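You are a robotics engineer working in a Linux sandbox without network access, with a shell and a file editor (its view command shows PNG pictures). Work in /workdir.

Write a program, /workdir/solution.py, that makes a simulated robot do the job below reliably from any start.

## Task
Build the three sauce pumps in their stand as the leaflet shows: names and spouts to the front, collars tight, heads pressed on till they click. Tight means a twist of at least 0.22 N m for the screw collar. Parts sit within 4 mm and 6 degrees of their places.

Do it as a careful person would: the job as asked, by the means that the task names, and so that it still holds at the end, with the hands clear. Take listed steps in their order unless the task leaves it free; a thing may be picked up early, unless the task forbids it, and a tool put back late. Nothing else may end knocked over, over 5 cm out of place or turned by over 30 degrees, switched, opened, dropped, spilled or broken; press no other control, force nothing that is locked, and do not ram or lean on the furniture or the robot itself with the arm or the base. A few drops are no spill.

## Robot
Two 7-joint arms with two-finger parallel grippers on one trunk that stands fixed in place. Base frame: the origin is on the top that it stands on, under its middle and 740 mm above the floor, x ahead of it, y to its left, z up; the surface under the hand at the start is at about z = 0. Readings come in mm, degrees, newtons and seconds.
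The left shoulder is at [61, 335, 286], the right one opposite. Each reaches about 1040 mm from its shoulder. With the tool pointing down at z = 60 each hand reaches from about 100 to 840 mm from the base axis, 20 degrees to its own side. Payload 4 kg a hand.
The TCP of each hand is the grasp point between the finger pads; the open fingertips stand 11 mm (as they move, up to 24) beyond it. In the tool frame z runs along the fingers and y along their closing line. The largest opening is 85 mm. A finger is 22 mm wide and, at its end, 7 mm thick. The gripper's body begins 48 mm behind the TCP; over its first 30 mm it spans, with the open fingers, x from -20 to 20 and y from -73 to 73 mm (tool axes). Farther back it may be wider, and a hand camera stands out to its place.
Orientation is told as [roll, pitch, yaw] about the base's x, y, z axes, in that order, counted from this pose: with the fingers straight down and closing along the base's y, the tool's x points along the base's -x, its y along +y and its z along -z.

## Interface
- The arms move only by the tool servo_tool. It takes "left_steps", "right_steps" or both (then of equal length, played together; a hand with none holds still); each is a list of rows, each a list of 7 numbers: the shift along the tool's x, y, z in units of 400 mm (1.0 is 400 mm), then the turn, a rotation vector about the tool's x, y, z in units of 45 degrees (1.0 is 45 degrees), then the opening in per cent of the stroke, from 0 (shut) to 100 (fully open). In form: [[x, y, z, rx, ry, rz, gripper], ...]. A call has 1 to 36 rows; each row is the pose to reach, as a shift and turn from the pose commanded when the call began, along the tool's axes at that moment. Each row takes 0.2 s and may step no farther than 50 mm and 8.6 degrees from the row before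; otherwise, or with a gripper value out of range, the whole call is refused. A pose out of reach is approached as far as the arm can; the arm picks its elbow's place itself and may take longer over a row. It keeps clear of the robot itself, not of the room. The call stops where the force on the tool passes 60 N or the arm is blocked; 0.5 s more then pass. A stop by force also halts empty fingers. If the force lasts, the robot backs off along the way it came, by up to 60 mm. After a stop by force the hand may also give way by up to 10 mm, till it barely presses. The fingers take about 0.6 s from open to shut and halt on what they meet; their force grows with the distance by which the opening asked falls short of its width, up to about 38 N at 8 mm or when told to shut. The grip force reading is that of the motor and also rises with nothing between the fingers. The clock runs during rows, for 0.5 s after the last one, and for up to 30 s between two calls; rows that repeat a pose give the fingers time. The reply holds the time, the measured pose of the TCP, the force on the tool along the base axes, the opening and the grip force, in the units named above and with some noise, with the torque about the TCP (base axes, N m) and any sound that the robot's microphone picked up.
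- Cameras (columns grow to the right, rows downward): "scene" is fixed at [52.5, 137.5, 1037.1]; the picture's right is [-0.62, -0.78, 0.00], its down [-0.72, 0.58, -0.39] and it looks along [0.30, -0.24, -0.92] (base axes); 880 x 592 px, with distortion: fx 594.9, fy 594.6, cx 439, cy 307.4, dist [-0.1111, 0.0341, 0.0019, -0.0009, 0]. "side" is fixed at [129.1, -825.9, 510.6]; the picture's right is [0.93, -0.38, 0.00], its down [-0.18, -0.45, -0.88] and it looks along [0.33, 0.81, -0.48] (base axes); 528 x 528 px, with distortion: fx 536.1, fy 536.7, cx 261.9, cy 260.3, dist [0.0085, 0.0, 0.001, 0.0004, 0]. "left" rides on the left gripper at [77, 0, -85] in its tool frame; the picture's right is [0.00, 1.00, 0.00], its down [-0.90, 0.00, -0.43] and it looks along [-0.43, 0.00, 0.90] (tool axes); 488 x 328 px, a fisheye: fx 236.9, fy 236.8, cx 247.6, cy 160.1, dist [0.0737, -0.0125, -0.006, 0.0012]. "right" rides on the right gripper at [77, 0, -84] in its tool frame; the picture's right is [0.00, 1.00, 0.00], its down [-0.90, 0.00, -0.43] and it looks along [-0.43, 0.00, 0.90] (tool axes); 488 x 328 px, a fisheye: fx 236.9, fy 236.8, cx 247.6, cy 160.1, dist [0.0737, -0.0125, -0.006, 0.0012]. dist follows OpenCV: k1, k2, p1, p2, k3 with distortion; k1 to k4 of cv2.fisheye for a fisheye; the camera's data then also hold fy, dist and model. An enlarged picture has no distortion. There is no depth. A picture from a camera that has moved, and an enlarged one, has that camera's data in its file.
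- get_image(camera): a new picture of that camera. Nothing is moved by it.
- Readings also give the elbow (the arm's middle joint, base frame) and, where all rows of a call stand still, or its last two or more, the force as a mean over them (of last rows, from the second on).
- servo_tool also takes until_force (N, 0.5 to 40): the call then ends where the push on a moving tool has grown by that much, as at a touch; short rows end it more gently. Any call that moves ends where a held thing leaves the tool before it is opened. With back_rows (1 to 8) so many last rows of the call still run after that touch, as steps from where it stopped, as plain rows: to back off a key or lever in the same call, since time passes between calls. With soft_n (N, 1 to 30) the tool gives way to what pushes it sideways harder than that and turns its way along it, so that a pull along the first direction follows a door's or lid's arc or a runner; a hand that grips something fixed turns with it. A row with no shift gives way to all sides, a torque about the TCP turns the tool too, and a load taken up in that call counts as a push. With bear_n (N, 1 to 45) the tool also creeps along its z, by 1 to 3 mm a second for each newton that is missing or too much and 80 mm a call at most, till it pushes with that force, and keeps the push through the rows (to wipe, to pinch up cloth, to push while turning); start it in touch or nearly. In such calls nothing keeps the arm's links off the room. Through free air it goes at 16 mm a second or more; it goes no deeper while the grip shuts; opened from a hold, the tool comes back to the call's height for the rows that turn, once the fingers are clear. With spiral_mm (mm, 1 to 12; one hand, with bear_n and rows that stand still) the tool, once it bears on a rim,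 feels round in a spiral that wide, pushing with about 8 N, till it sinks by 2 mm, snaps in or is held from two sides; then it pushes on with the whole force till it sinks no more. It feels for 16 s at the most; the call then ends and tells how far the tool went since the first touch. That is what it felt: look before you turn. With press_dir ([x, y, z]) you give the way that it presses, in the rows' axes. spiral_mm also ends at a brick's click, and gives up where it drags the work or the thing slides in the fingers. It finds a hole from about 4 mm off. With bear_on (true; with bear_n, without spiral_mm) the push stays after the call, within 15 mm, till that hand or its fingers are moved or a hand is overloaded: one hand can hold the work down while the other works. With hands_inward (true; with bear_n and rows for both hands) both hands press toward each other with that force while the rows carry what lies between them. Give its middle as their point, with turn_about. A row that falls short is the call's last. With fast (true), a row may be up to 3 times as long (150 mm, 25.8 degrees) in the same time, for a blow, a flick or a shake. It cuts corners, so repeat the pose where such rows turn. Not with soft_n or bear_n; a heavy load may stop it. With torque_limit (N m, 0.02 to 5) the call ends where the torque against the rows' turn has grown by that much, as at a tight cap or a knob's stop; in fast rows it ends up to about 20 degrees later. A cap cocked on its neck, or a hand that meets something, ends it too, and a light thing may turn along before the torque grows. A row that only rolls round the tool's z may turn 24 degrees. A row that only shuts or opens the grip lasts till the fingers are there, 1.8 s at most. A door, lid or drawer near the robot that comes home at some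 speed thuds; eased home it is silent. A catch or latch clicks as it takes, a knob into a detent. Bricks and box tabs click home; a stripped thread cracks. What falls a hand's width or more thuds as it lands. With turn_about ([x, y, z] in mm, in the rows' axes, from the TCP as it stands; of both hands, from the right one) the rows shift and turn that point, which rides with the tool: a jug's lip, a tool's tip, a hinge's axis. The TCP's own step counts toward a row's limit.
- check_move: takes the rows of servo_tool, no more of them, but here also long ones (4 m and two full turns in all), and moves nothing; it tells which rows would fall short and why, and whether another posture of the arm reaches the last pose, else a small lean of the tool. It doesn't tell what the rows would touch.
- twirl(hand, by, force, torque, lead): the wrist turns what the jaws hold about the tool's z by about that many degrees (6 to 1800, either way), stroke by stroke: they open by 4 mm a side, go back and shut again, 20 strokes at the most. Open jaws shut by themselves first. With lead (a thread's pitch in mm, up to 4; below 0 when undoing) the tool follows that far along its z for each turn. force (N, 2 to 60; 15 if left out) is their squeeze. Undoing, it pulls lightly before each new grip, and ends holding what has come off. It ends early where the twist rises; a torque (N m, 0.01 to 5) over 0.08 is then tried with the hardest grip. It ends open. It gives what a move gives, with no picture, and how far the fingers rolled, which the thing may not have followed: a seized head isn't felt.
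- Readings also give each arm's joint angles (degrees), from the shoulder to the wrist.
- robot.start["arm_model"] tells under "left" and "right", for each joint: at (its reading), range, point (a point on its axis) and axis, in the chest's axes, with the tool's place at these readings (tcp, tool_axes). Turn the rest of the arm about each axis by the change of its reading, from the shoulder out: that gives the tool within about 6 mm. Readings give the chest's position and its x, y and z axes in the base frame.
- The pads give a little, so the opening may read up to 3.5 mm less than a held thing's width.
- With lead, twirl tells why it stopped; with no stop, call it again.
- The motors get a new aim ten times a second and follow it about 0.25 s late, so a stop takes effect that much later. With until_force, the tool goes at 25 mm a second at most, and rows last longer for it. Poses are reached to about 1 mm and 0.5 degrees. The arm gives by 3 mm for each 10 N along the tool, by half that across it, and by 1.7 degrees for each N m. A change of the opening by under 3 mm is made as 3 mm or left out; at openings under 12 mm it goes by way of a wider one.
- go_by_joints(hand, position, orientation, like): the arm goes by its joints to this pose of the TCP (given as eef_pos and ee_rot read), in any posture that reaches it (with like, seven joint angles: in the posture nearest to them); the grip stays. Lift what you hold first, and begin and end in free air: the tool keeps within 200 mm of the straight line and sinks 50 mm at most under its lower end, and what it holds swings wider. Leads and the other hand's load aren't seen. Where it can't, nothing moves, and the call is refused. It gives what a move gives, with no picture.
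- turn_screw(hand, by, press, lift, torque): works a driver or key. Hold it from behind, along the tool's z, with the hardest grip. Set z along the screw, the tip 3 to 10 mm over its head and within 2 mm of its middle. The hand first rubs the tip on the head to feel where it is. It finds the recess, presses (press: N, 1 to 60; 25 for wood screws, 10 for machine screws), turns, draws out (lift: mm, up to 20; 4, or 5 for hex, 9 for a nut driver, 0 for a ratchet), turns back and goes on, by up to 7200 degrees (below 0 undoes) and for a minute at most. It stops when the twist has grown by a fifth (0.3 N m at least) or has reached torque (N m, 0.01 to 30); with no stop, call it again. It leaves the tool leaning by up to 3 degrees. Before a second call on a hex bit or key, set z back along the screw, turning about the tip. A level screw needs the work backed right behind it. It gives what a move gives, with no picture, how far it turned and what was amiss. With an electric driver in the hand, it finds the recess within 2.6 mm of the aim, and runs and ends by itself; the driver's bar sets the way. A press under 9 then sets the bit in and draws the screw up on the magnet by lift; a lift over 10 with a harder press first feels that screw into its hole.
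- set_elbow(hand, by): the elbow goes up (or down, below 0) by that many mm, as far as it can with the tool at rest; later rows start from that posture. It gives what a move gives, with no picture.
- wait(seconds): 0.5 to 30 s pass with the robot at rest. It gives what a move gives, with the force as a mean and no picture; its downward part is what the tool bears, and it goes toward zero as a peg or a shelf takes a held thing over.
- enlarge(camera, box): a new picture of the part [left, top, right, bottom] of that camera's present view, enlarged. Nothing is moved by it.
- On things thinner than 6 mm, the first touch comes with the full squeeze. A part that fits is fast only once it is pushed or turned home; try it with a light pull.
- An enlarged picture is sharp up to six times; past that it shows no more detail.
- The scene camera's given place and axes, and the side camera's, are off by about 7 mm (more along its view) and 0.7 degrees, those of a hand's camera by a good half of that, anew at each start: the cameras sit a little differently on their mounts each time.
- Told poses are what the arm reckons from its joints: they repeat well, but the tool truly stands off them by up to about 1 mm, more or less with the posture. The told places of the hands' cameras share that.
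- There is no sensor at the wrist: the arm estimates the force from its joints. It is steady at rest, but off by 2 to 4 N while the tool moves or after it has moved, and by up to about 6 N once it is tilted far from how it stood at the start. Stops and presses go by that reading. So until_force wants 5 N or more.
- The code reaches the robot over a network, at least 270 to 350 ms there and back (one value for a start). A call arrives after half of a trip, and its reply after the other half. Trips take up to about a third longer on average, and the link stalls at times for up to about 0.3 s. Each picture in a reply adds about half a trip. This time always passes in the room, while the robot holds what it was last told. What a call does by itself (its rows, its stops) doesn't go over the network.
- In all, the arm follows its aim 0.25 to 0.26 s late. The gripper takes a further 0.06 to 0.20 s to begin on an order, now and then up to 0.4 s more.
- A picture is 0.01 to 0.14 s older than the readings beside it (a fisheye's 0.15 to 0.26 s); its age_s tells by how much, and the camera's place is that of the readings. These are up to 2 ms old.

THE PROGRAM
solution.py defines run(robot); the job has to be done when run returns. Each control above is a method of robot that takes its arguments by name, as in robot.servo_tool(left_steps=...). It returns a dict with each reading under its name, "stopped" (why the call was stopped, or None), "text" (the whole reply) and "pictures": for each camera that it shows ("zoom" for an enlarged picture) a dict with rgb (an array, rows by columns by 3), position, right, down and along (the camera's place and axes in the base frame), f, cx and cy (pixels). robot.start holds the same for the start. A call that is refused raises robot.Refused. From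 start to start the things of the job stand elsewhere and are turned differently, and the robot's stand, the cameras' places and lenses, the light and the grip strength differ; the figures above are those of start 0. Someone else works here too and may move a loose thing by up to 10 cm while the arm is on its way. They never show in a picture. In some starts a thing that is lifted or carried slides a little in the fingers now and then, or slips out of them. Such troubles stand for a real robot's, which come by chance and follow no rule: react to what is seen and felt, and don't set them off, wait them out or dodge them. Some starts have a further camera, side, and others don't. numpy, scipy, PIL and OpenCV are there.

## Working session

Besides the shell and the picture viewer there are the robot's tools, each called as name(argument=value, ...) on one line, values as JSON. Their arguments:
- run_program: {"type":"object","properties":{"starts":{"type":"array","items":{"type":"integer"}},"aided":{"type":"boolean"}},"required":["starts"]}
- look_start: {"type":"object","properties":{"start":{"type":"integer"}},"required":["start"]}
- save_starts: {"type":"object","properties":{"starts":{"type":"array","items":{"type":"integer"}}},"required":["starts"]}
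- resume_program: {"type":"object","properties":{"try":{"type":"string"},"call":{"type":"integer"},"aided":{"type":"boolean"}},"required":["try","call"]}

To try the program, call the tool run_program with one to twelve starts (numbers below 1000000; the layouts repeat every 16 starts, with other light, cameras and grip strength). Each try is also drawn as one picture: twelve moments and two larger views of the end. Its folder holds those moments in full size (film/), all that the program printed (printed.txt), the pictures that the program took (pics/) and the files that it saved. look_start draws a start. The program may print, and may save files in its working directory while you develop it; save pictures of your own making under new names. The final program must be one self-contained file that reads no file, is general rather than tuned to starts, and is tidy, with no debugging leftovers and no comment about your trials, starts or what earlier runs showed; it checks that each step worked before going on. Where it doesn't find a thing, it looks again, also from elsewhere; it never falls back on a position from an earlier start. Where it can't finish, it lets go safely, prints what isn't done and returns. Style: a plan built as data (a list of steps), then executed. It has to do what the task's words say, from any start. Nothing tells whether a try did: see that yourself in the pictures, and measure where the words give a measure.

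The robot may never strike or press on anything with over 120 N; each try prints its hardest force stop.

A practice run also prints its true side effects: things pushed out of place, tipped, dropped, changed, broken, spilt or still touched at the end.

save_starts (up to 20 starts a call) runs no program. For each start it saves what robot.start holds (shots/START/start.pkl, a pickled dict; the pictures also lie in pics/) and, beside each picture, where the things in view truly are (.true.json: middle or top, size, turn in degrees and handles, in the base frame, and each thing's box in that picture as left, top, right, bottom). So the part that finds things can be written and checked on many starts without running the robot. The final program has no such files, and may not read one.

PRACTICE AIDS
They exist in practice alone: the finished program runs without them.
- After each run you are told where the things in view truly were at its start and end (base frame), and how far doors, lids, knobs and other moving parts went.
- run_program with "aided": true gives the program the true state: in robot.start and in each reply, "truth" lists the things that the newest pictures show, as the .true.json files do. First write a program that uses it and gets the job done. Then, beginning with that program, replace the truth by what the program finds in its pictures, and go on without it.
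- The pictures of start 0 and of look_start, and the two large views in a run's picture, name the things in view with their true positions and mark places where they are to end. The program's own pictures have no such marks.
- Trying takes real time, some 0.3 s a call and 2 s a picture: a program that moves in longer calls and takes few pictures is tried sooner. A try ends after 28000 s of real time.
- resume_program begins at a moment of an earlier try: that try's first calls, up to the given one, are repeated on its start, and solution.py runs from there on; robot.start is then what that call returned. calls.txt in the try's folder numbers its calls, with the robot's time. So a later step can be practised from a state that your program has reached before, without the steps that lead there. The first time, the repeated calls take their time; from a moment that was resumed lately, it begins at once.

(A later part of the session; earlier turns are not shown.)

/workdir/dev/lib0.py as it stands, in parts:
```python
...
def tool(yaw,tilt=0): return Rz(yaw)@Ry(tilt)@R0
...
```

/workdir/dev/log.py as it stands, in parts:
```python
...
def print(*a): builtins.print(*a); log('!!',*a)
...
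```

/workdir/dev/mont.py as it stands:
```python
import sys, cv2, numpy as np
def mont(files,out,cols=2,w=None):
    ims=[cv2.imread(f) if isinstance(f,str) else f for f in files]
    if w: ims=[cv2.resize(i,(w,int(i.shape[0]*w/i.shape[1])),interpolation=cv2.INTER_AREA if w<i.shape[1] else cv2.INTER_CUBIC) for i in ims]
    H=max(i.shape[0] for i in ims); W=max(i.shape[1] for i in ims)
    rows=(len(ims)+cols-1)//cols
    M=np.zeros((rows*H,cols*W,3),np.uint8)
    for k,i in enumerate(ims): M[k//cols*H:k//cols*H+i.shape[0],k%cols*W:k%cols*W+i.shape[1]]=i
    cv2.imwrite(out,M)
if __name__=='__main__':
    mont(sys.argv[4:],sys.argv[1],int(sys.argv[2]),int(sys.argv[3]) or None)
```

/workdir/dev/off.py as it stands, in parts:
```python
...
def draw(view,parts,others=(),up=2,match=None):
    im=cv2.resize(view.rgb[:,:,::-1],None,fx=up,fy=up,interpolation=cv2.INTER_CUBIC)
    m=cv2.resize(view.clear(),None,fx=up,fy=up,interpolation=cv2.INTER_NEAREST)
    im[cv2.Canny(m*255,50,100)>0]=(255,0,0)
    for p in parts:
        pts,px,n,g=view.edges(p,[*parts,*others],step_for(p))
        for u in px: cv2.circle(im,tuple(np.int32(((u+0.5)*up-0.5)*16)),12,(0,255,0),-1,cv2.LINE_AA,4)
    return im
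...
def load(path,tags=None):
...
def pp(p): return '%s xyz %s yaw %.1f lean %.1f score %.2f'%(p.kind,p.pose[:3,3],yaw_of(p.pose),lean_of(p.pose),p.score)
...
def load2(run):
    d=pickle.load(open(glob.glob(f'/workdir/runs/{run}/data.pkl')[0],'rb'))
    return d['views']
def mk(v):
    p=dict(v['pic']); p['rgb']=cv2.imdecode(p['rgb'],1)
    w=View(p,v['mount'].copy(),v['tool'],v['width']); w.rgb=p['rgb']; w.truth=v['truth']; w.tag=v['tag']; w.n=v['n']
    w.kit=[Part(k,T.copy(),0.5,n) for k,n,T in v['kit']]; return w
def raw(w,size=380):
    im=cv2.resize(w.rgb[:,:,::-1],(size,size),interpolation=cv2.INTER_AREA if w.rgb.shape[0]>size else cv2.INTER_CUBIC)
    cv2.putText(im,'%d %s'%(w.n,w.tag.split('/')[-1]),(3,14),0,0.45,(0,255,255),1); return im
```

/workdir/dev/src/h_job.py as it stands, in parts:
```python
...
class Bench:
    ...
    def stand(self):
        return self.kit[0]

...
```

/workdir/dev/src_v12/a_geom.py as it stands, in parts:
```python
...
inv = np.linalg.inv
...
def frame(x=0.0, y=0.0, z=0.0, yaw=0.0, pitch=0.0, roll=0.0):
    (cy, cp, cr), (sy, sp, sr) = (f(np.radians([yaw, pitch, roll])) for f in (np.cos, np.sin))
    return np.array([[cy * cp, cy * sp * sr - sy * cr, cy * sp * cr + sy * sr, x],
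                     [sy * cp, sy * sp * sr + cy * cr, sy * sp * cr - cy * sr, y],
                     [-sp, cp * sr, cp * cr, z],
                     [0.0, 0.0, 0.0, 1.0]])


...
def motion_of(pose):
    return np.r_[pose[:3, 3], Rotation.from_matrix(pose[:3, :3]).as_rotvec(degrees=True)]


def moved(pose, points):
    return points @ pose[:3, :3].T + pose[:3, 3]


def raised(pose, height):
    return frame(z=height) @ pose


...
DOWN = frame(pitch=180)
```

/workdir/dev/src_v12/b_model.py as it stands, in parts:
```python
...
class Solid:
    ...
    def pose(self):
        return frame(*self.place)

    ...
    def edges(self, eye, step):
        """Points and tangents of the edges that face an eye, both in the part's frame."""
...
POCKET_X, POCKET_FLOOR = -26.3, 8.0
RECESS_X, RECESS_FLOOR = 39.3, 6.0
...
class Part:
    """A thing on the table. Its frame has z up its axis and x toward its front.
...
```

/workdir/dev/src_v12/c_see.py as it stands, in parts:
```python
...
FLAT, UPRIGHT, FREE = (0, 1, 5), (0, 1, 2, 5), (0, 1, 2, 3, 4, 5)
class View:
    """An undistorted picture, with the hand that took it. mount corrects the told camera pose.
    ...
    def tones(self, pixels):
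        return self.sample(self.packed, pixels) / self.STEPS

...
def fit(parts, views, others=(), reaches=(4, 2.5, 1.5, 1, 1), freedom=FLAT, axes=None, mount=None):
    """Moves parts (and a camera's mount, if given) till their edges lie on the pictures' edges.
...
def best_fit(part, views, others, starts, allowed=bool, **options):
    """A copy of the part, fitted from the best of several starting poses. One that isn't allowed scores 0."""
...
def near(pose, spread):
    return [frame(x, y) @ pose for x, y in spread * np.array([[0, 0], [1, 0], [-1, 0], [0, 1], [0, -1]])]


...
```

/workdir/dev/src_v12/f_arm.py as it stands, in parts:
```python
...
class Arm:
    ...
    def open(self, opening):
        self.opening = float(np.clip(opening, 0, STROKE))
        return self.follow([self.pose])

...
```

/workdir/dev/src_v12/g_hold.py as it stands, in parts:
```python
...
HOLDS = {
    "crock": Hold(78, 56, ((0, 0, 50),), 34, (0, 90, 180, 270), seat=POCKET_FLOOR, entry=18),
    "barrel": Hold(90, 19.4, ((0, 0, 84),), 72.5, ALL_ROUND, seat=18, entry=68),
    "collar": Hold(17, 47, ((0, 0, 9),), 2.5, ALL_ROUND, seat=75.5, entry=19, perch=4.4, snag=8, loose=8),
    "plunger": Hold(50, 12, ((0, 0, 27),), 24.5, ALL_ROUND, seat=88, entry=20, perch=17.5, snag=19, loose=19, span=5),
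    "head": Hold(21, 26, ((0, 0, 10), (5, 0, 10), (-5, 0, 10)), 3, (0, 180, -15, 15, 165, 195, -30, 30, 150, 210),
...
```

View /workdir/dev/o2.png

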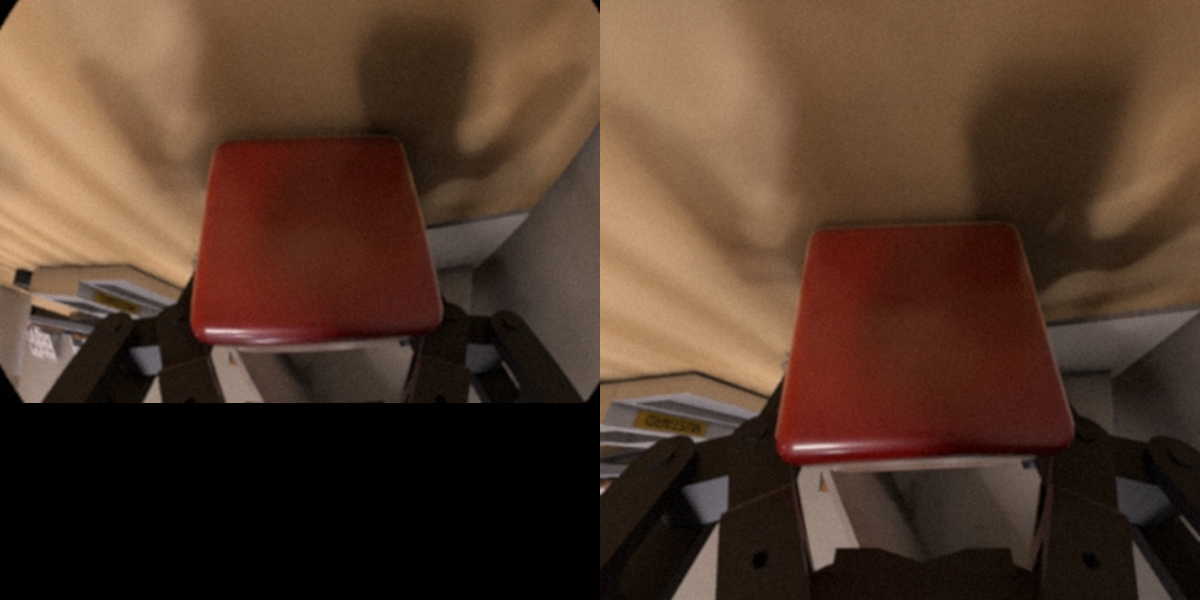

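View /workdir/dev/o.png

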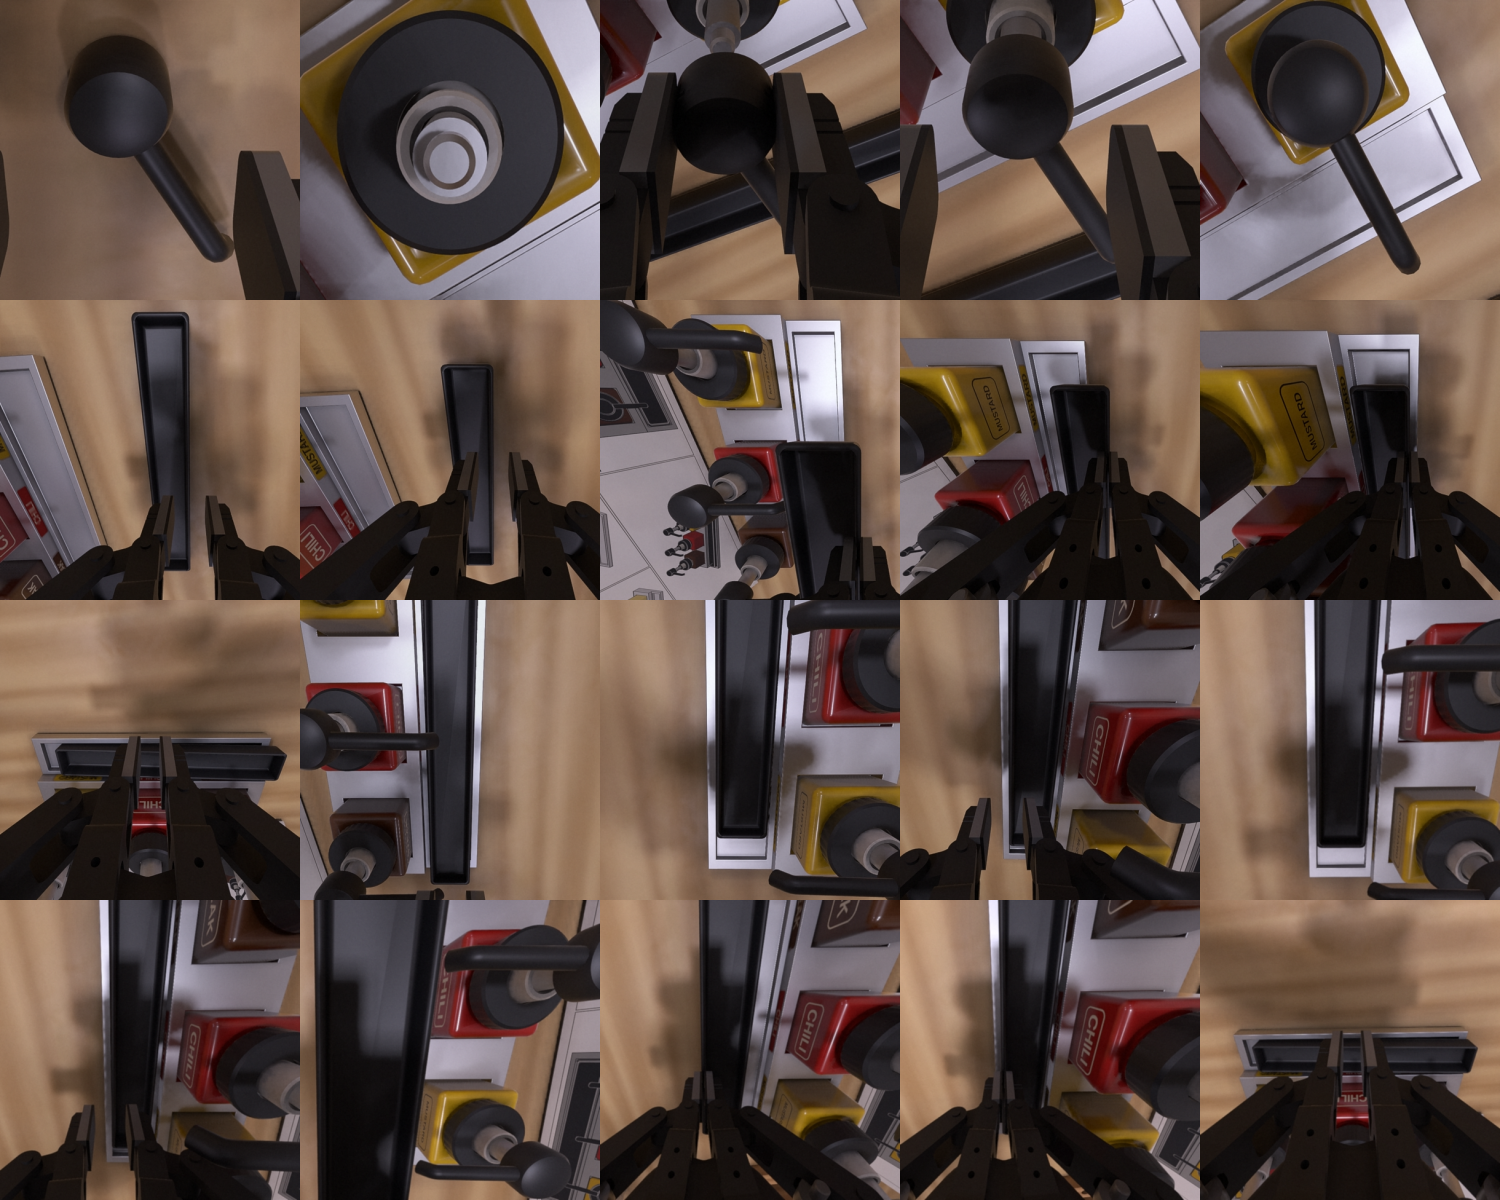

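```bash
cd /workdir/dev; cat > t100.py <<'EOF'
from off import *
import json
CAM=np.eye(4); CAM[:3]=np.array([[0,1,0],[-0.9035,0,-0.4286],[-0.4286,0,0.9035],[77,0,-84.5]]).T
mount=np.eye(4)
def V(n,width,run='039_start148'):
    p=json.load(open(f'../runs/{run}/pics/{n}_zoom.json')); p['rgb']=cv2.imread(f'../runs/{run}/pics/{n}_zoom.png')[:,:,::-1].copy()
    T=np.eye(4); T[:3]=np.array([p[k] for k in ("right","down","along","position")]).T
    v=View(p,mount,T@inv(CAM),width); v.rgb=p['rgb']; v.n=n; v.tag=''; return v
S=frame(380,-45,0,173); stand=Part('stand',S); kit=[stand]
for y in (-88,0,88):
    for k in ('crock','collar','head'): kit.append(Part(k,S@frame(POCKET_X,y,HOLDS[k].seat)))
W={713:35,715:35,717:21,719:21,725:2,727:2,731:2,736:11,738:11,741:21,743:21,747:21,749:21,760:21,762:2,769:2,775:11,777:11,783:21,785:21,796:21,798:2,802:2,810:11,814:11,817:21,819:21,827:2,829:2,840:11,845:11}
vs={n:V(n,w) for n,w in W.items()}
pan=Part('pan',S@frame(RECESS_X,0,9))
fit(kit,[vs[n] for n in (713,715,725,727,731,736,738,741,743,747,749,760,775)],[pan],(8,6,4,3,2,1.5,1,1),mount=mount)
if __name__=='__main__':
    print('mount',motion_of(mount),[round(p.score,2) for p in kit]); print(pp(stand))
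    for n in W: print(n,'tool in stand',motion_of(inv(stand.pose@frame(RECESS_X,0,6))@vs[n].tool@DOWN).round(1))
    mont([raw(vs[n],300) for n in list(W)[16:]],'o.png',5)
EOF
python t100.py
```

```text
mount [-1.04  1.45  2.38  0.02  0.6  -0.11] [np.float64(0.52), np.float64(0.48), np.float64(0.54), np.float64(0.59), np.float64(0.46), np.float64(0.3), np.float64(0.37), np.float64(0.55), np.float64(0.37), np.float64(0.42)]
stand xyz [379.52 -46.66   0.  ] yaw 173.5 lean 0.0 score 0.52
713 tool in stand [-63.1  88.8 183.3  -0.5  -0.2 -30.7]
715 tool in stand [-12.4  57.  203.4   0.1  -0.3 -30.7]
717 tool in stand [136.7  31.1  86.4   0.1  -0.  -93.6]
719 tool in stand [140.4  87.8  70.7  -0.1  -0.4 -93.4]
725 tool in stand [ 43.1 -19.6 183.4   0.1  -0.3 -90.7]
727 tool in stand [ 45.1  41.6  66.1   0.1  -0.3 -90.7]
731 tool in stand [ 18.9  41.7  39.   -0.3  -0.3 -90.8]
736 tool in stand [ 70.5  -2.9 109.5   0.3   0.2 179.3]
738 tool in stand [  0.2 -62.5 208.1   0.2  -0.2 -90.7]
741 tool in stand [ 21.   98.9 177.5  -2.9   0.2  88.9]
743 tool in stand [19.8 34.4 79.1 -2.4  0.2 89.2]
747 tool in stand [ 20.9  94.9 180.3  -2.3   0.1  89. ]
749 tool in stand [19.  34.6 85.8 -2.9  0.1 89. ]
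760 tool in stand [ 45.  100.6 185.1  -0.2  -0.2  89.5]
762 tool in stand [45.1 41.  67.9 -0.2  0.1 89.4]
769 tool in stand [19.3 41.1 45.8 -0.  -0.2 89. ]
775 tool in stand [ 70.1  -4.7 110.5   0.2   0.4 179. ]
777 tool in stand [  0.6  56.7 210.8  -0.2  -0.2  89.4]
783 tool in stand [ 19.4  12.6 179.4  -0.    0.1  89.2]
785 tool in stand [ 20.1 -46.6  83.2  -0.1  -0.4  89.1]
796 tool in stand [ 44.2  12.7 183.    0.   -0.2  89.1]
798 tool in stand [ 44.1 -44.7  65.4   0.    0.2  89.5]
802 tool in stand [ 18.1 -44.3  42.1  -0.1  -0.4  89.1]
810 tool in stand [ 70.   -2.1 108.9  -0.4   0.2 179.5]
814 tool in stand [ 17.9  55.4 207.6   0.2  -0.2  74.4]
817 tool in stand [ 20.1 -20.5 182.1  -0.   -0.3 -90.6]
819 tool in stand [ 21.8  37.   84.7  -0.   -0.3 -90.6]
827 tool in stand [ 43.5 -19.7 183.5  -0.1  -0.3 -90.7]
829 tool in stand [ 44.3  39.9  67.9  -0.1  -0.4 -90.7]
840 tool in stand [ 68.7  -4.5 110.7  -0.1   0.  179.2]
845 tool in stand [ 15.4 -62.1 210.8  -0.1  -0.1 -75.7]
```

View /workdir/dev/o.png

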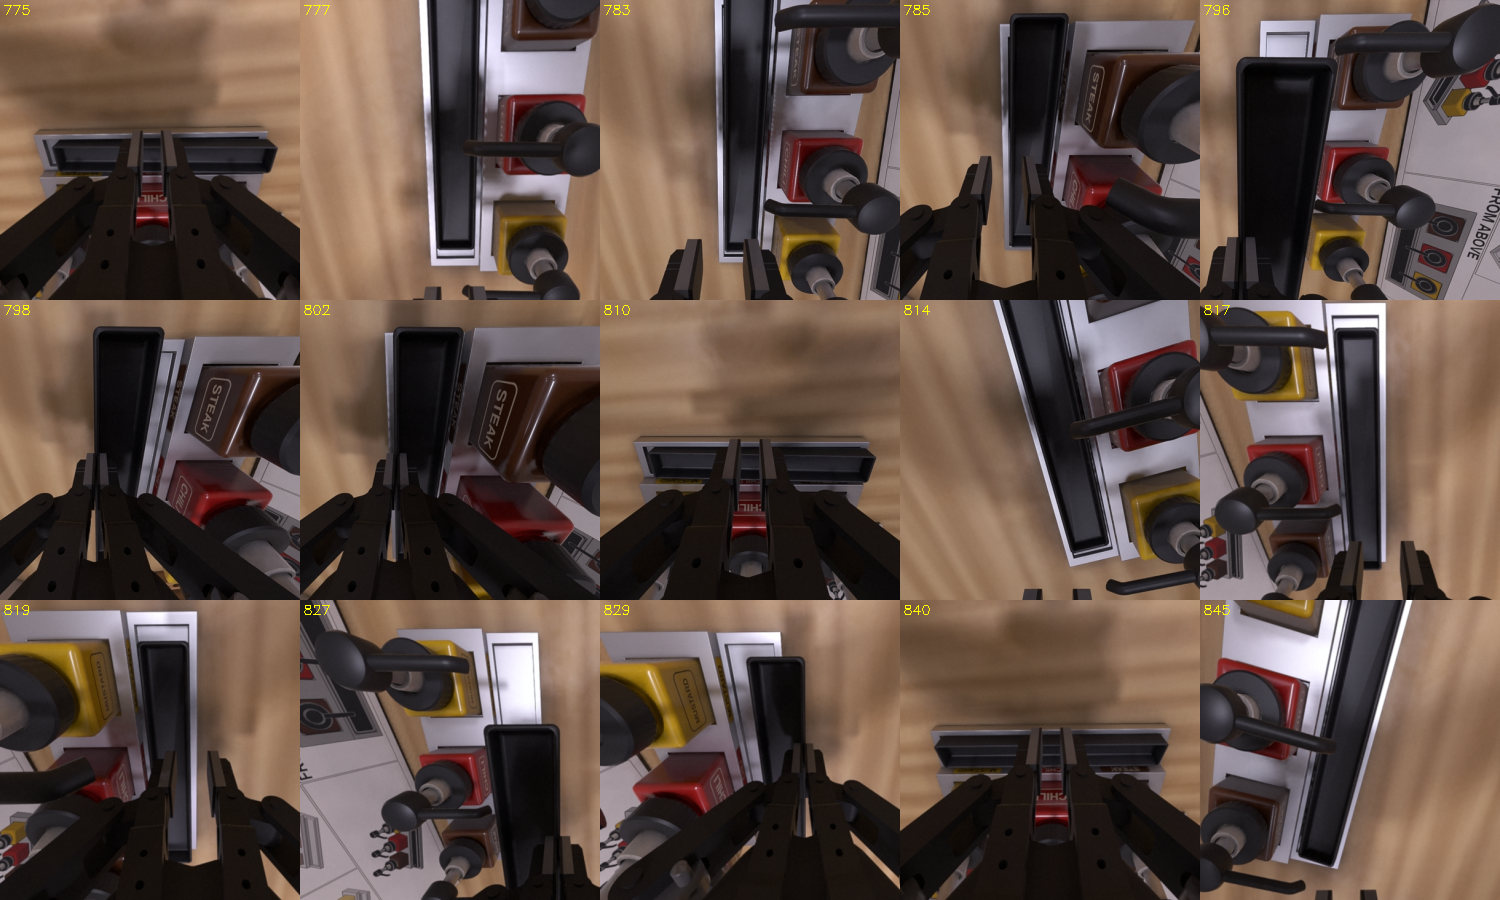

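```bash
cd /workdir/dev; cat > t101.py <<'EOF'
from t100 import *
T=frame(222,-53,0,170)
print('tool in true pan frame',motion_of(inv(T)@vs[719].tool@DOWN).round(1))
R=stand.pose@frame(RECESS_X,0,6)
def prof(ns,T,free):
    views=[vs[n] for n in ns]; out=[]
    for y in range(-24,25,4):
        c=best_fit(pan,views,kit,[T@frame(0,y)],freedom=free)
        out.append('%d:%.0f/%.3f'%(y,(inv(T)@c.pose)[1,3],c.score))
    print(ns,' '.join(out))
prof((717,),T,FLAT); prof((719,),T,FLAT); prof((717,719),T,FLAT)
for ns in ((736,738),(775,777),(810,814),(840,845),(741,743),(783,785),(817,819)):
    views=[vs[n] for n in ns]
    cs=[best_fit(pan,views,kit,[R@frame(0,y,z)],freedom=FREE,reaches=(6,4,2.5,1.5,1,1)) for y in range(-24,25,6) for z in (0,4,7)]
    cs.sort(key=lambda c:-c.score); print(ns,[(motion_of(inv(R)@c.pose).round(1).tolist(),round(float(c.score),2)) for c in cs[:27:6]])
p=Part('pan',T); mont([draw(vs[n],[p],kit,1) for n in (717,719)],'o.png',2,750)
EOF
python t101.py
```

```text
tool in true pan frame [ 20.   65.   76.7  -0.   -0.4 -89.9]
(717,) -24:-24/0.656 -20:-20/0.656 -16:-15/0.666 -12:-11/0.669 -8:-6/0.664 -4:-4/0.667 0:1/0.743 4:3/0.793 8:5/0.718 12:13/0.728 16:19/0.770 20:20/0.760 24:21/0.753
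(719,) -24:-24/0.531 -20:-20/0.522 -16:-15/0.534 -12:-13/0.538 -8:-8/0.530 -4:-2/0.624 0:0/0.722 4:2/0.786 8:6/0.567 12:11/0.542 16:16/0.553 20:20/0.548 24:23/0.544
(717, 719) -24:-24/0.571 -20:-19/0.571 -16:-15/0.580 -12:-12/0.577 -8:-6/0.603 -4:-3/0.629 0:1/0.722 4:3/0.751 8:6/0.596 12:11/0.634 16:16/0.640 20:20/0.630 24:22/0.642
(736, 738) [([1.0, -23.4, 4.9, -2.1, -0.1, -0.6], 0.73), ([-0.1, -18.4, 7.8, -0.5, 3.6, -0.6], 0.62), ([-0.2, -3.4, 7.2, -0.6, 4.2, -0.6], 0.57), ([1.2, 24.5, 4.2, -1.5, 0.9, -0.6], 0.55), ([0.5, 15.0, 1.2, -2.8, -0.9, 0.2], 0.5)]
(775, 777) [([-0.1, -15.0, 1.2, -1.9, -1.5, 0.1], 0.68), ([0.6, -11.9, 0.3, -1.8, -3.8, 0.2], 0.63), ([-1.2, 1.3, 2.0, -1.8, 2.2, 0.1], 0.59), ([-1.6, 6.8, 2.5, -1.6, 3.3, 0.1], 0.54), ([-1.8, 18.7, 2.6, -1.4, 4.1, 0.1], 0.52)]
(810, 814) [([0.8, -10.4, 1.7, -2.2, -1.1, -0.0], 0.69), ([0.7, 2.5, 1.3, -2.3, -0.6, -0.1], 0.65), ([1.0, -22.4, 1.9, -2.2, -1.7, -0.0], 0.61), ([-1.6, 5.5, 5.9, -0.9, 6.5, -0.1], 0.56), ([-1.8, 23.3, 5.6, -1.0, 7.4, -0.1], 0.54)]
(840, 845) [([4.1, -5.7, 1.0, -0.3, -12.6, 0.2], 0.64), ([3.0, 24.8, 2.0, 0.1, -9.0, -0.0], 0.55), ([1.3, -4.5, 5.1, 0.5, -1.9, -0.4], 0.49), ([1.9, 23.0, 5.3, 0.9, -2.6, -0.6], 0.47), ([1.2, -16.7, 5.8, 0.5, -0.9, -0.4], 0.46)]
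(741, 743) [([2.2, -25.1, 13.7, -0.6, -4.4, -0.2], 0.79), ([0.2, -13.1, 11.4, -0.3, 2.0, -0.2], 0.75), ([0.5, -8.6, 9.4, -1.7, 0.8, -0.3], 0.72), ([0.9, -2.9, 11.4, -0.2, -0.3, -0.3], 0.7), ([2.4, 20.2, 13.6, -0.3, -4.3, -0.2], 0.68)]
(783, 785) [([-0.3, -17.3, 11.2, -0.8, 3.1, -0.2], 0.69), ([-0.7, -15.3, 10.7, -0.3, 4.7, -0.1], 0.64), ([0.3, -1.3, 14.8, 1.1, 1.7, -0.2], 0.57), ([0.1, 11.7, 15.0, 2.1, 2.6, -0.1], 0.55), ([-0.1, 24.3, 15.4, 2.2, 3.1, -0.1], 0.53)]
(817, 819) [([4.0, -12.6, 6.7, 1.5, -3.8, 0.1], 0.65), ([3.8, 26.1, 17.6, 2.8, -3.8, 0.1], 0.63), ([3.8, 37.0, 18.0, 2.6, -3.8, 0.1], 0.62), ([0.8, 1.4, 13.7, 4.0, 4.1, -0.2], 0.45), ([-0.9, -21.4, 12.7, 0.1, 7.0, -0.2], 0.35)]
```

View /workdir/dev/o.png

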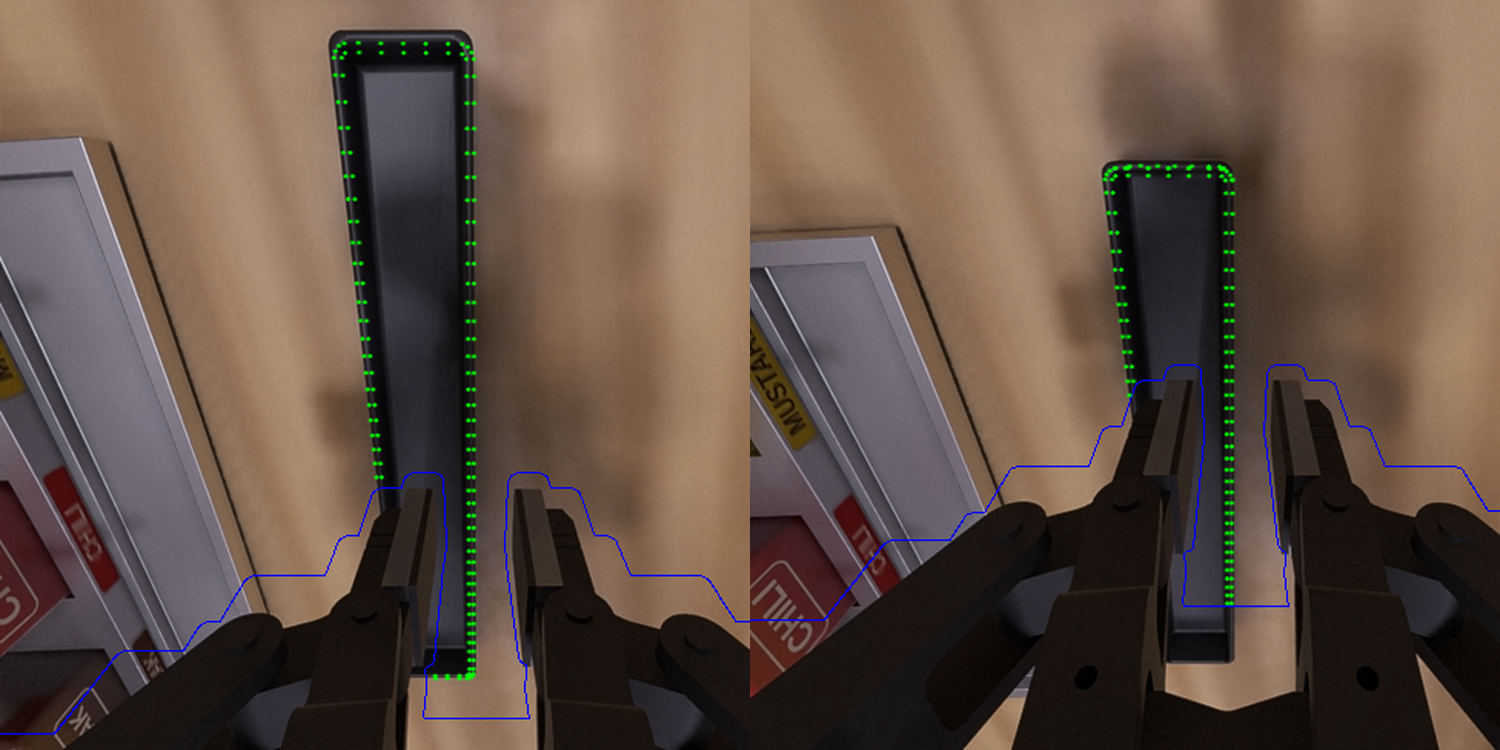

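```bash
cd /workdir/dev; cat > t102.py <<'EOF'
from off import *
import re
runs=[f.split('/')[-2] for f in sorted(glob.glob('/workdir/runs/*/data.pkl')) if int(f.split('/')[-2][:3])>=20]
out=[]
for run in runs:
    L=open(f'/workdir/runs/{run}/log.txt').read()
    if '==== STEP drip pan' not in L: continue
    L=L[L.index('==== STEP drip pan'):]; idx=[int(i) for i in re.findall(r'picture (\d+) f',L)]
    vs=load2(run); picks=[i for i in idx if vs[i]['tag'].endswith('pick')]
    if len(picks)<2 or idx[-1]-1 in picks: continue
    T=[T for k,n,T in vs[picks[0]]['kit'] if k=='pan'][0]
    out.append((run,[vs[i] for i in picks[:2]],[vs[i] for i in idx[-2:]],'!!' in L.replace('!! All','')))
pickle.dump(out,open('pans.pkl','wb')); print(len(out))
EOF
python t102.py; cat > t103.py <<'EOF'
from off import *
D=pickle.load(open('pans.pkl','rb'))
for run,P,M,trouble in D[int(sys.argv[1])::2]:
    line='%s %s'%(run,'T' if trouble else ' ')
    for name,V in (('pick1',P[:1]),('pick2',P),('meas',M)):
        W=[mk(v) for v in V]; kit=mk((P if name!='meas' else M)[-1]).kit; pan=[p for p in kit if p.kind=='pan'][0]; T=pan.pose
        base=best_fit(pan,W,kit,near(T,3))
        cs=[best_fit(pan,W,kit,[base.pose@frame(0,y)]) for y in range(-30,31,5) if y]
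        cs=[c for c in cs if abs((inv(base.pose)@c.pose)[1,3])>3]; b=max(cs,key=lambda c:c.score)
        line+=' | %s %.2f other %+3.0f %+.3f'%(name,base.score,(inv(base.pose)@b.pose)[1,3],b.score-base.score)
    print(line,flush=True)
EOF
for w in 0 1; do OMP_NUM_THREADS=1 timeout 500 python t103.py $w > /tmp/m$w.txt 2>&1 & done; wait; sort /tmp/m0.txt /tmp/m1.txt
```

```text
27
020_start82   | pick1 0.89 other -17 -0.009 | pick2 0.90 other -22 -0.061 | meas 0.65 other  +4 +0.028
020_start86   | pick1 0.86 other -25 -0.024 | pick2 0.85 other -25 -0.063 | meas 0.69 other  +5 -0.054
020_start91   | pick1 0.87 other -19 +0.006 | pick2 0.87 other -25 -0.063 | meas 0.67 other  +4 -0.033
020_start92   | pick1 0.91 other +10 -0.069 | pick2 0.90 other +10 -0.062 | meas 0.79 other  +5 -0.057
020_start93   | pick1 0.77 other -27 -0.009 | pick2 0.77 other -24 -0.065 | meas 0.68 other  +5 -0.059
020_start95   | pick1 0.81 other -19 -0.020 | pick2 0.81 other -30 -0.077 | meas 0.71 other  +5 -0.059
021_start64   | pick1 0.82 other +30 -0.013 | pick2 0.83 other -14 -0.024 | meas 0.76 other  +5 -0.077
021_start65   | pick1 0.79 other -29 -0.035 | pick2 0.67 other -25 -0.013 | meas 0.55 other  +5 -0.049
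021_start73   | pick1 0.84 other -27 -0.007 | pick2 0.84 other -26 -0.065 | meas 0.76 other  +5 -0.051
021_start85   | pick1 0.79 other -18 -0.017 | pick2 0.79 other -22 -0.051 | meas 0.63 other  +5 -0.035
021_start91 T | pick1 0.87 other -25 -0.019 | pick2 0.86 other -24 -0.072 | meas 0.79 other  -5 -0.072
021_start95   | pick1 0.81 other -19 -0.010 | pick2 0.81 other -24 -0.059 | meas 0.73 other  +5 -0.061
022_start100   | pick1 0.73 other +17 -0.011 | pick2 0.70 other +24 -0.061 | meas 0.57 other  +9 -0.064
022_start102   | pick1 0.79 other -19 -0.016 | pick2 0.78 other -29 -0.054 | meas 0.63 other  +4 -0.060
022_start103 T | pick1 0.81 other -23 -0.011 | pick2 0.75 other -29 -0.019 | meas 0.70 other  -5 -0.060
022_start104   | pick1 0.89 other -12 -0.068 | pick2 0.87 other -10 -0.048 | meas 0.56 other  +5 +0.105
022_start105   | pick1 0.87 other -25 -0.016 | pick2 0.83 other -29 -0.004 | meas 0.83 other +18 -0.074
022_start107   | pick1 0.89 other -19 -0.010 | pick2 0.90 other -29 -0.075 | meas 0.73 other  -3 -0.049
025_start108 T | pick1 0.89 other -19 +0.001 | pick2 0.90 other -24 -0.085 | meas 0.72 other  -9 -0.067
025_start109   | pick1 0.76 other -13 -0.019 | pick2 0.75 other -27 -0.058 | meas 0.46 other -19 +0.062
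025_start110   | pick1 0.84 other +22 -0.009 | pick2 0.76 other +30 -0.026 | meas 0.72 other  -5 -0.053
025_start111   | pick1 0.83 other -17 -0.012 | pick2 0.83 other -21 -0.064 | meas 0.72 other -24 -0.069
025_start112   | pick1 0.79 other -20 -0.005 | pick2 0.75 other -20 -0.076 | meas 0.64 other  +8 +0.017
025_start113   | pick1 0.75 other -32 -0.023 | pick2 0.67 other -33 -0.024 | meas 0.68 other -13 -0.030
025_start114   | pick1 0.80 other +18 -0.020 | pick2 0.75 other +24 -0.064 | meas 0.68 other  -5 -0.049
025_start115   | pick1 0.83 other  +8 -0.141 | pick2 0.83 other -29 -0.112 | meas 0.67 other  +4 +0.029
030_start109 T | pick1 0.78 other -27 -0.003 | pick2 0.78 other -26 -0.051 | meas 0.65 other  +5 -0.062
```

```bash
cd /workdir/dev; cat > t104.py <<'EOF'
from off import *
def end_contrast(part, views, known):
    total = 0.0
    for view in views:
        points, pixels, normals, gains = view.edges(part, known, 3.0)
        if len(points):
            outward = gains @ part.pose[:3, 1] * np.sign(moved(inv(part.pose), points)[:, 1])
            total += outward @ (view.tones(pixels + 2 * normals) - view.tones(pixels - 2 * normals))[:, 0, 0]
    return total
def prof(pan,W,kit):
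    S=np.arange(-30,30.1,1.0); known=[p for p in kit if p is not pan]
    c=np.array([end_contrast(replace(pan,pose=pan.pose@frame(0,s)),W,known) for s in S]); i=np.argmax(c)
    return '%+3.0f (%3.0f, next %3.0f)'%(S[i],c[i],c[np.abs(S-S[i])>5].max())
if __name__=='__main__':
  D=pickle.load(open('pans.pkl','rb'))
  for run,P,M,trouble in D[int(sys.argv[1])::2]:
    line='%s %s'%(run,'T' if trouble else ' ')
    for name,V in (('pick1',P[:1]),('pick2',P),('meas',M)):
        W=[mk(v) for v in V]; kit=mk((P if name!='meas' else M)[-1]).kit; pan=[p for p in kit if p.kind=='pan'][0]; T=pan.pose
        pan.pose=best_fit(pan,W,kit,near(T,3)).pose
        line+=' | %s %s'%(name,prof(pan,W,kit))
    print(line,flush=True)
EOF
for w in 0 1; do OMP_NUM_THREADS=1 timeout 500 python t104.py $w > /tmp/m$w.txt 2>&1 & done; wait; sort /tmp/m0.txt /tmp/m1.txt
cat > t105.py <<'EOF'
from t100 import *
from t104 import prof
T=frame(222,-53,0,170); R=stand.pose@frame(RECESS_X,0,6)
for ns,P in (((717,),T),((717,719),T),((736,738),raised(R,3)),((775,777),raised(R,3)),((810,814),raised(R,3)),((840,845),raised(R,3)),((741,743),raised(R,4)),((783,785),raised(R,4)),((817,819),raised(R,4))):
    views=[vs[n] for n in ns]; pan.pose=P; pan.pose=best_fit(pan,views,kit,near(P,3)).pose
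    print(ns,(inv(P)@pan.pose)[:3,3].round(),prof(pan,views,kit))
EOF
python t105.py
```

```text
020_start82   | pick1  -1 ( 11, next   5) | pick2  +0 ( 47, next  11) | meas  -2 ( 87, next   9)
020_start86   | pick1  -1 ( 10, next   5) | pick2  +0 ( 41, next  11) | meas  +0 ( 94, next   6)
020_start91   | pick1  -1 ( 12, next   6) | pick2  +0 ( 43, next  10) | meas  +0 ( 65, next   7)
020_start92   | pick1  +0 ( 19, next   4) | pick2  +0 ( 29, next   6) | meas  +0 ( 89, next   7)
020_start93   | pick1  -1 ( 11, next   5) | pick2  +0 ( 42, next  10) | meas  +0 ( 96, next   6)
020_start95   | pick1  -1 ( 11, next   5) | pick2  +0 ( 43, next  15) | meas  +0 ( 88, next   7)
021_start64   | pick1  -2 ( 29, next   6) | pick2  -2 ( 40, next   7) | meas  +0 ( 95, next   6)
021_start65   | pick1  -1 ( 20, next   6) | pick2  -1 ( 32, next  23) | meas  +0 ( 78, next   6)
021_start73   | pick1  +1 ( 14, next   7) | pick2  +0 ( 89, next  11) | meas  +0 (101, next   6)
021_start85   | pick1  -1 ( 11, next   7) | pick2  +0 ( 40, next  11) | meas  +0 ( 77, next   9)
021_start91 T | pick1  +1 ( 29, next   4) | pick2  +3 ( 47, next  13) | meas  +0 ( 83, next   9)
021_start95   | pick1  -1 ( 11, next   5) | pick2  +0 ( 53, next  10) | meas  +0 ( 92, next   6)
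022_start100   | pick1  +1 ( 12, next   6) | pick2  +0 ( 44, next  10) | meas  +0 ( 83, next   7)
022_start102   | pick1  -1 ( 10, next   5) | pick2  +0 ( 42, next  11) | meas  +0 ( 82, next   5)
022_start103 T | pick1  -2 ( 10, next   6) | pick2  -1 ( 56, next  14) | meas  +0 ( 84, next   7)
022_start104   | pick1  +0 ( 18, next   5) | pick2  +0 ( 31, next   7) | meas  +0 ( 92, next   8)
022_start105   | pick1  -1 ( 10, next   5) | pick2  +1 ( 45, next  29) | meas  +0 ( 87, next   7)
022_start107   | pick1  -1 ( 13, next   6) | pick2  +0 ( 57, next  10) | meas  +0 ( 67, next   9)
025_start108 T | pick1  -1 ( 17, next   6) | pick2  +0 ( 47, next  10) | meas  +0 ( 87, next   8)
025_start109   | pick1  +0 ( 10, next   5) | pick2  +0 ( 43, next   8) | meas  +0 ( 94, next   7)
025_start110   | pick1  +1 ( 10, next   6) | pick2  +0 ( 72, next  12) | meas  +0 ( 91, next   7)
025_start111   | pick1  -2 ( 12, next   5) | pick2  +0 ( 43, next   9) | meas  +0 ( 87, next   6)
025_start112   | pick1  -1 (  9, next   5) | pick2  +0 ( 39, next   7) | meas  +0 ( 79, next   7)
025_start113   | pick1  -2 ( 11, next   7) | pick2  -6 ( 27, next  26) | meas  -3 ( 79, next   5)
025_start114   | pick1  +1 ( 10, next   7) | pick2  +0 ( 37, next  10) | meas  +0 ( 82, next   7)
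025_start115   | pick1  +0 ( 55, next   6) | pick2  +0 ( 89, next  14) | meas  +0 ( 89, next   5)
030_start109 T | pick1  -1 ( 11, next   5) | pick2  +0 ( 45, next   8) | meas  +0 ( 87, next   7)
(717,) [0. 3. 0.]  +0 ( 61, next   6)
(717, 719) [1. 1. 0.]  +2 ( 93, next   9)
(736, 738) [ 1. -3.  0.] -20 ( 30, next  25)
(775, 777) [-0. -1.  0.] -17 ( 63, next  28)
(810, 814) [ 0. -1.  0.] -15 ( 58, next  35)
(840, 845) [-0. -1.  0.]  -1 ( 42, next  18)
(741, 743) [ 1. -6.  0.] -19 ( 52, next  23)
(783, 785) [ 1. -2.  0.] -19 ( 29, next  17)
(817, 819) [ 3. -0.  0.] -17 (102, next  37)
```

```bash
cd /workdir; ls; wc -l dev/src/*.py; diff <(cat dev/solution_v12.py) solution.py && echo same
```

```text
__pycache__
dev
log.txt
pics
runs
shots
solution.py
start0
v
   67 dev/src/a_geom.py
  207 dev/src/b_model.py
  184 dev/src/c_see.py
   80 dev/src/c_seek.py
  173 dev/src/c_sfind.py
   70 dev/src/d_kin.py
  113 dev/src/e_room.py
  176 dev/src/f_arm.py
  132 dev/src/g_hold.py
  719 dev/src/h_job.py
 1921 total
same
```

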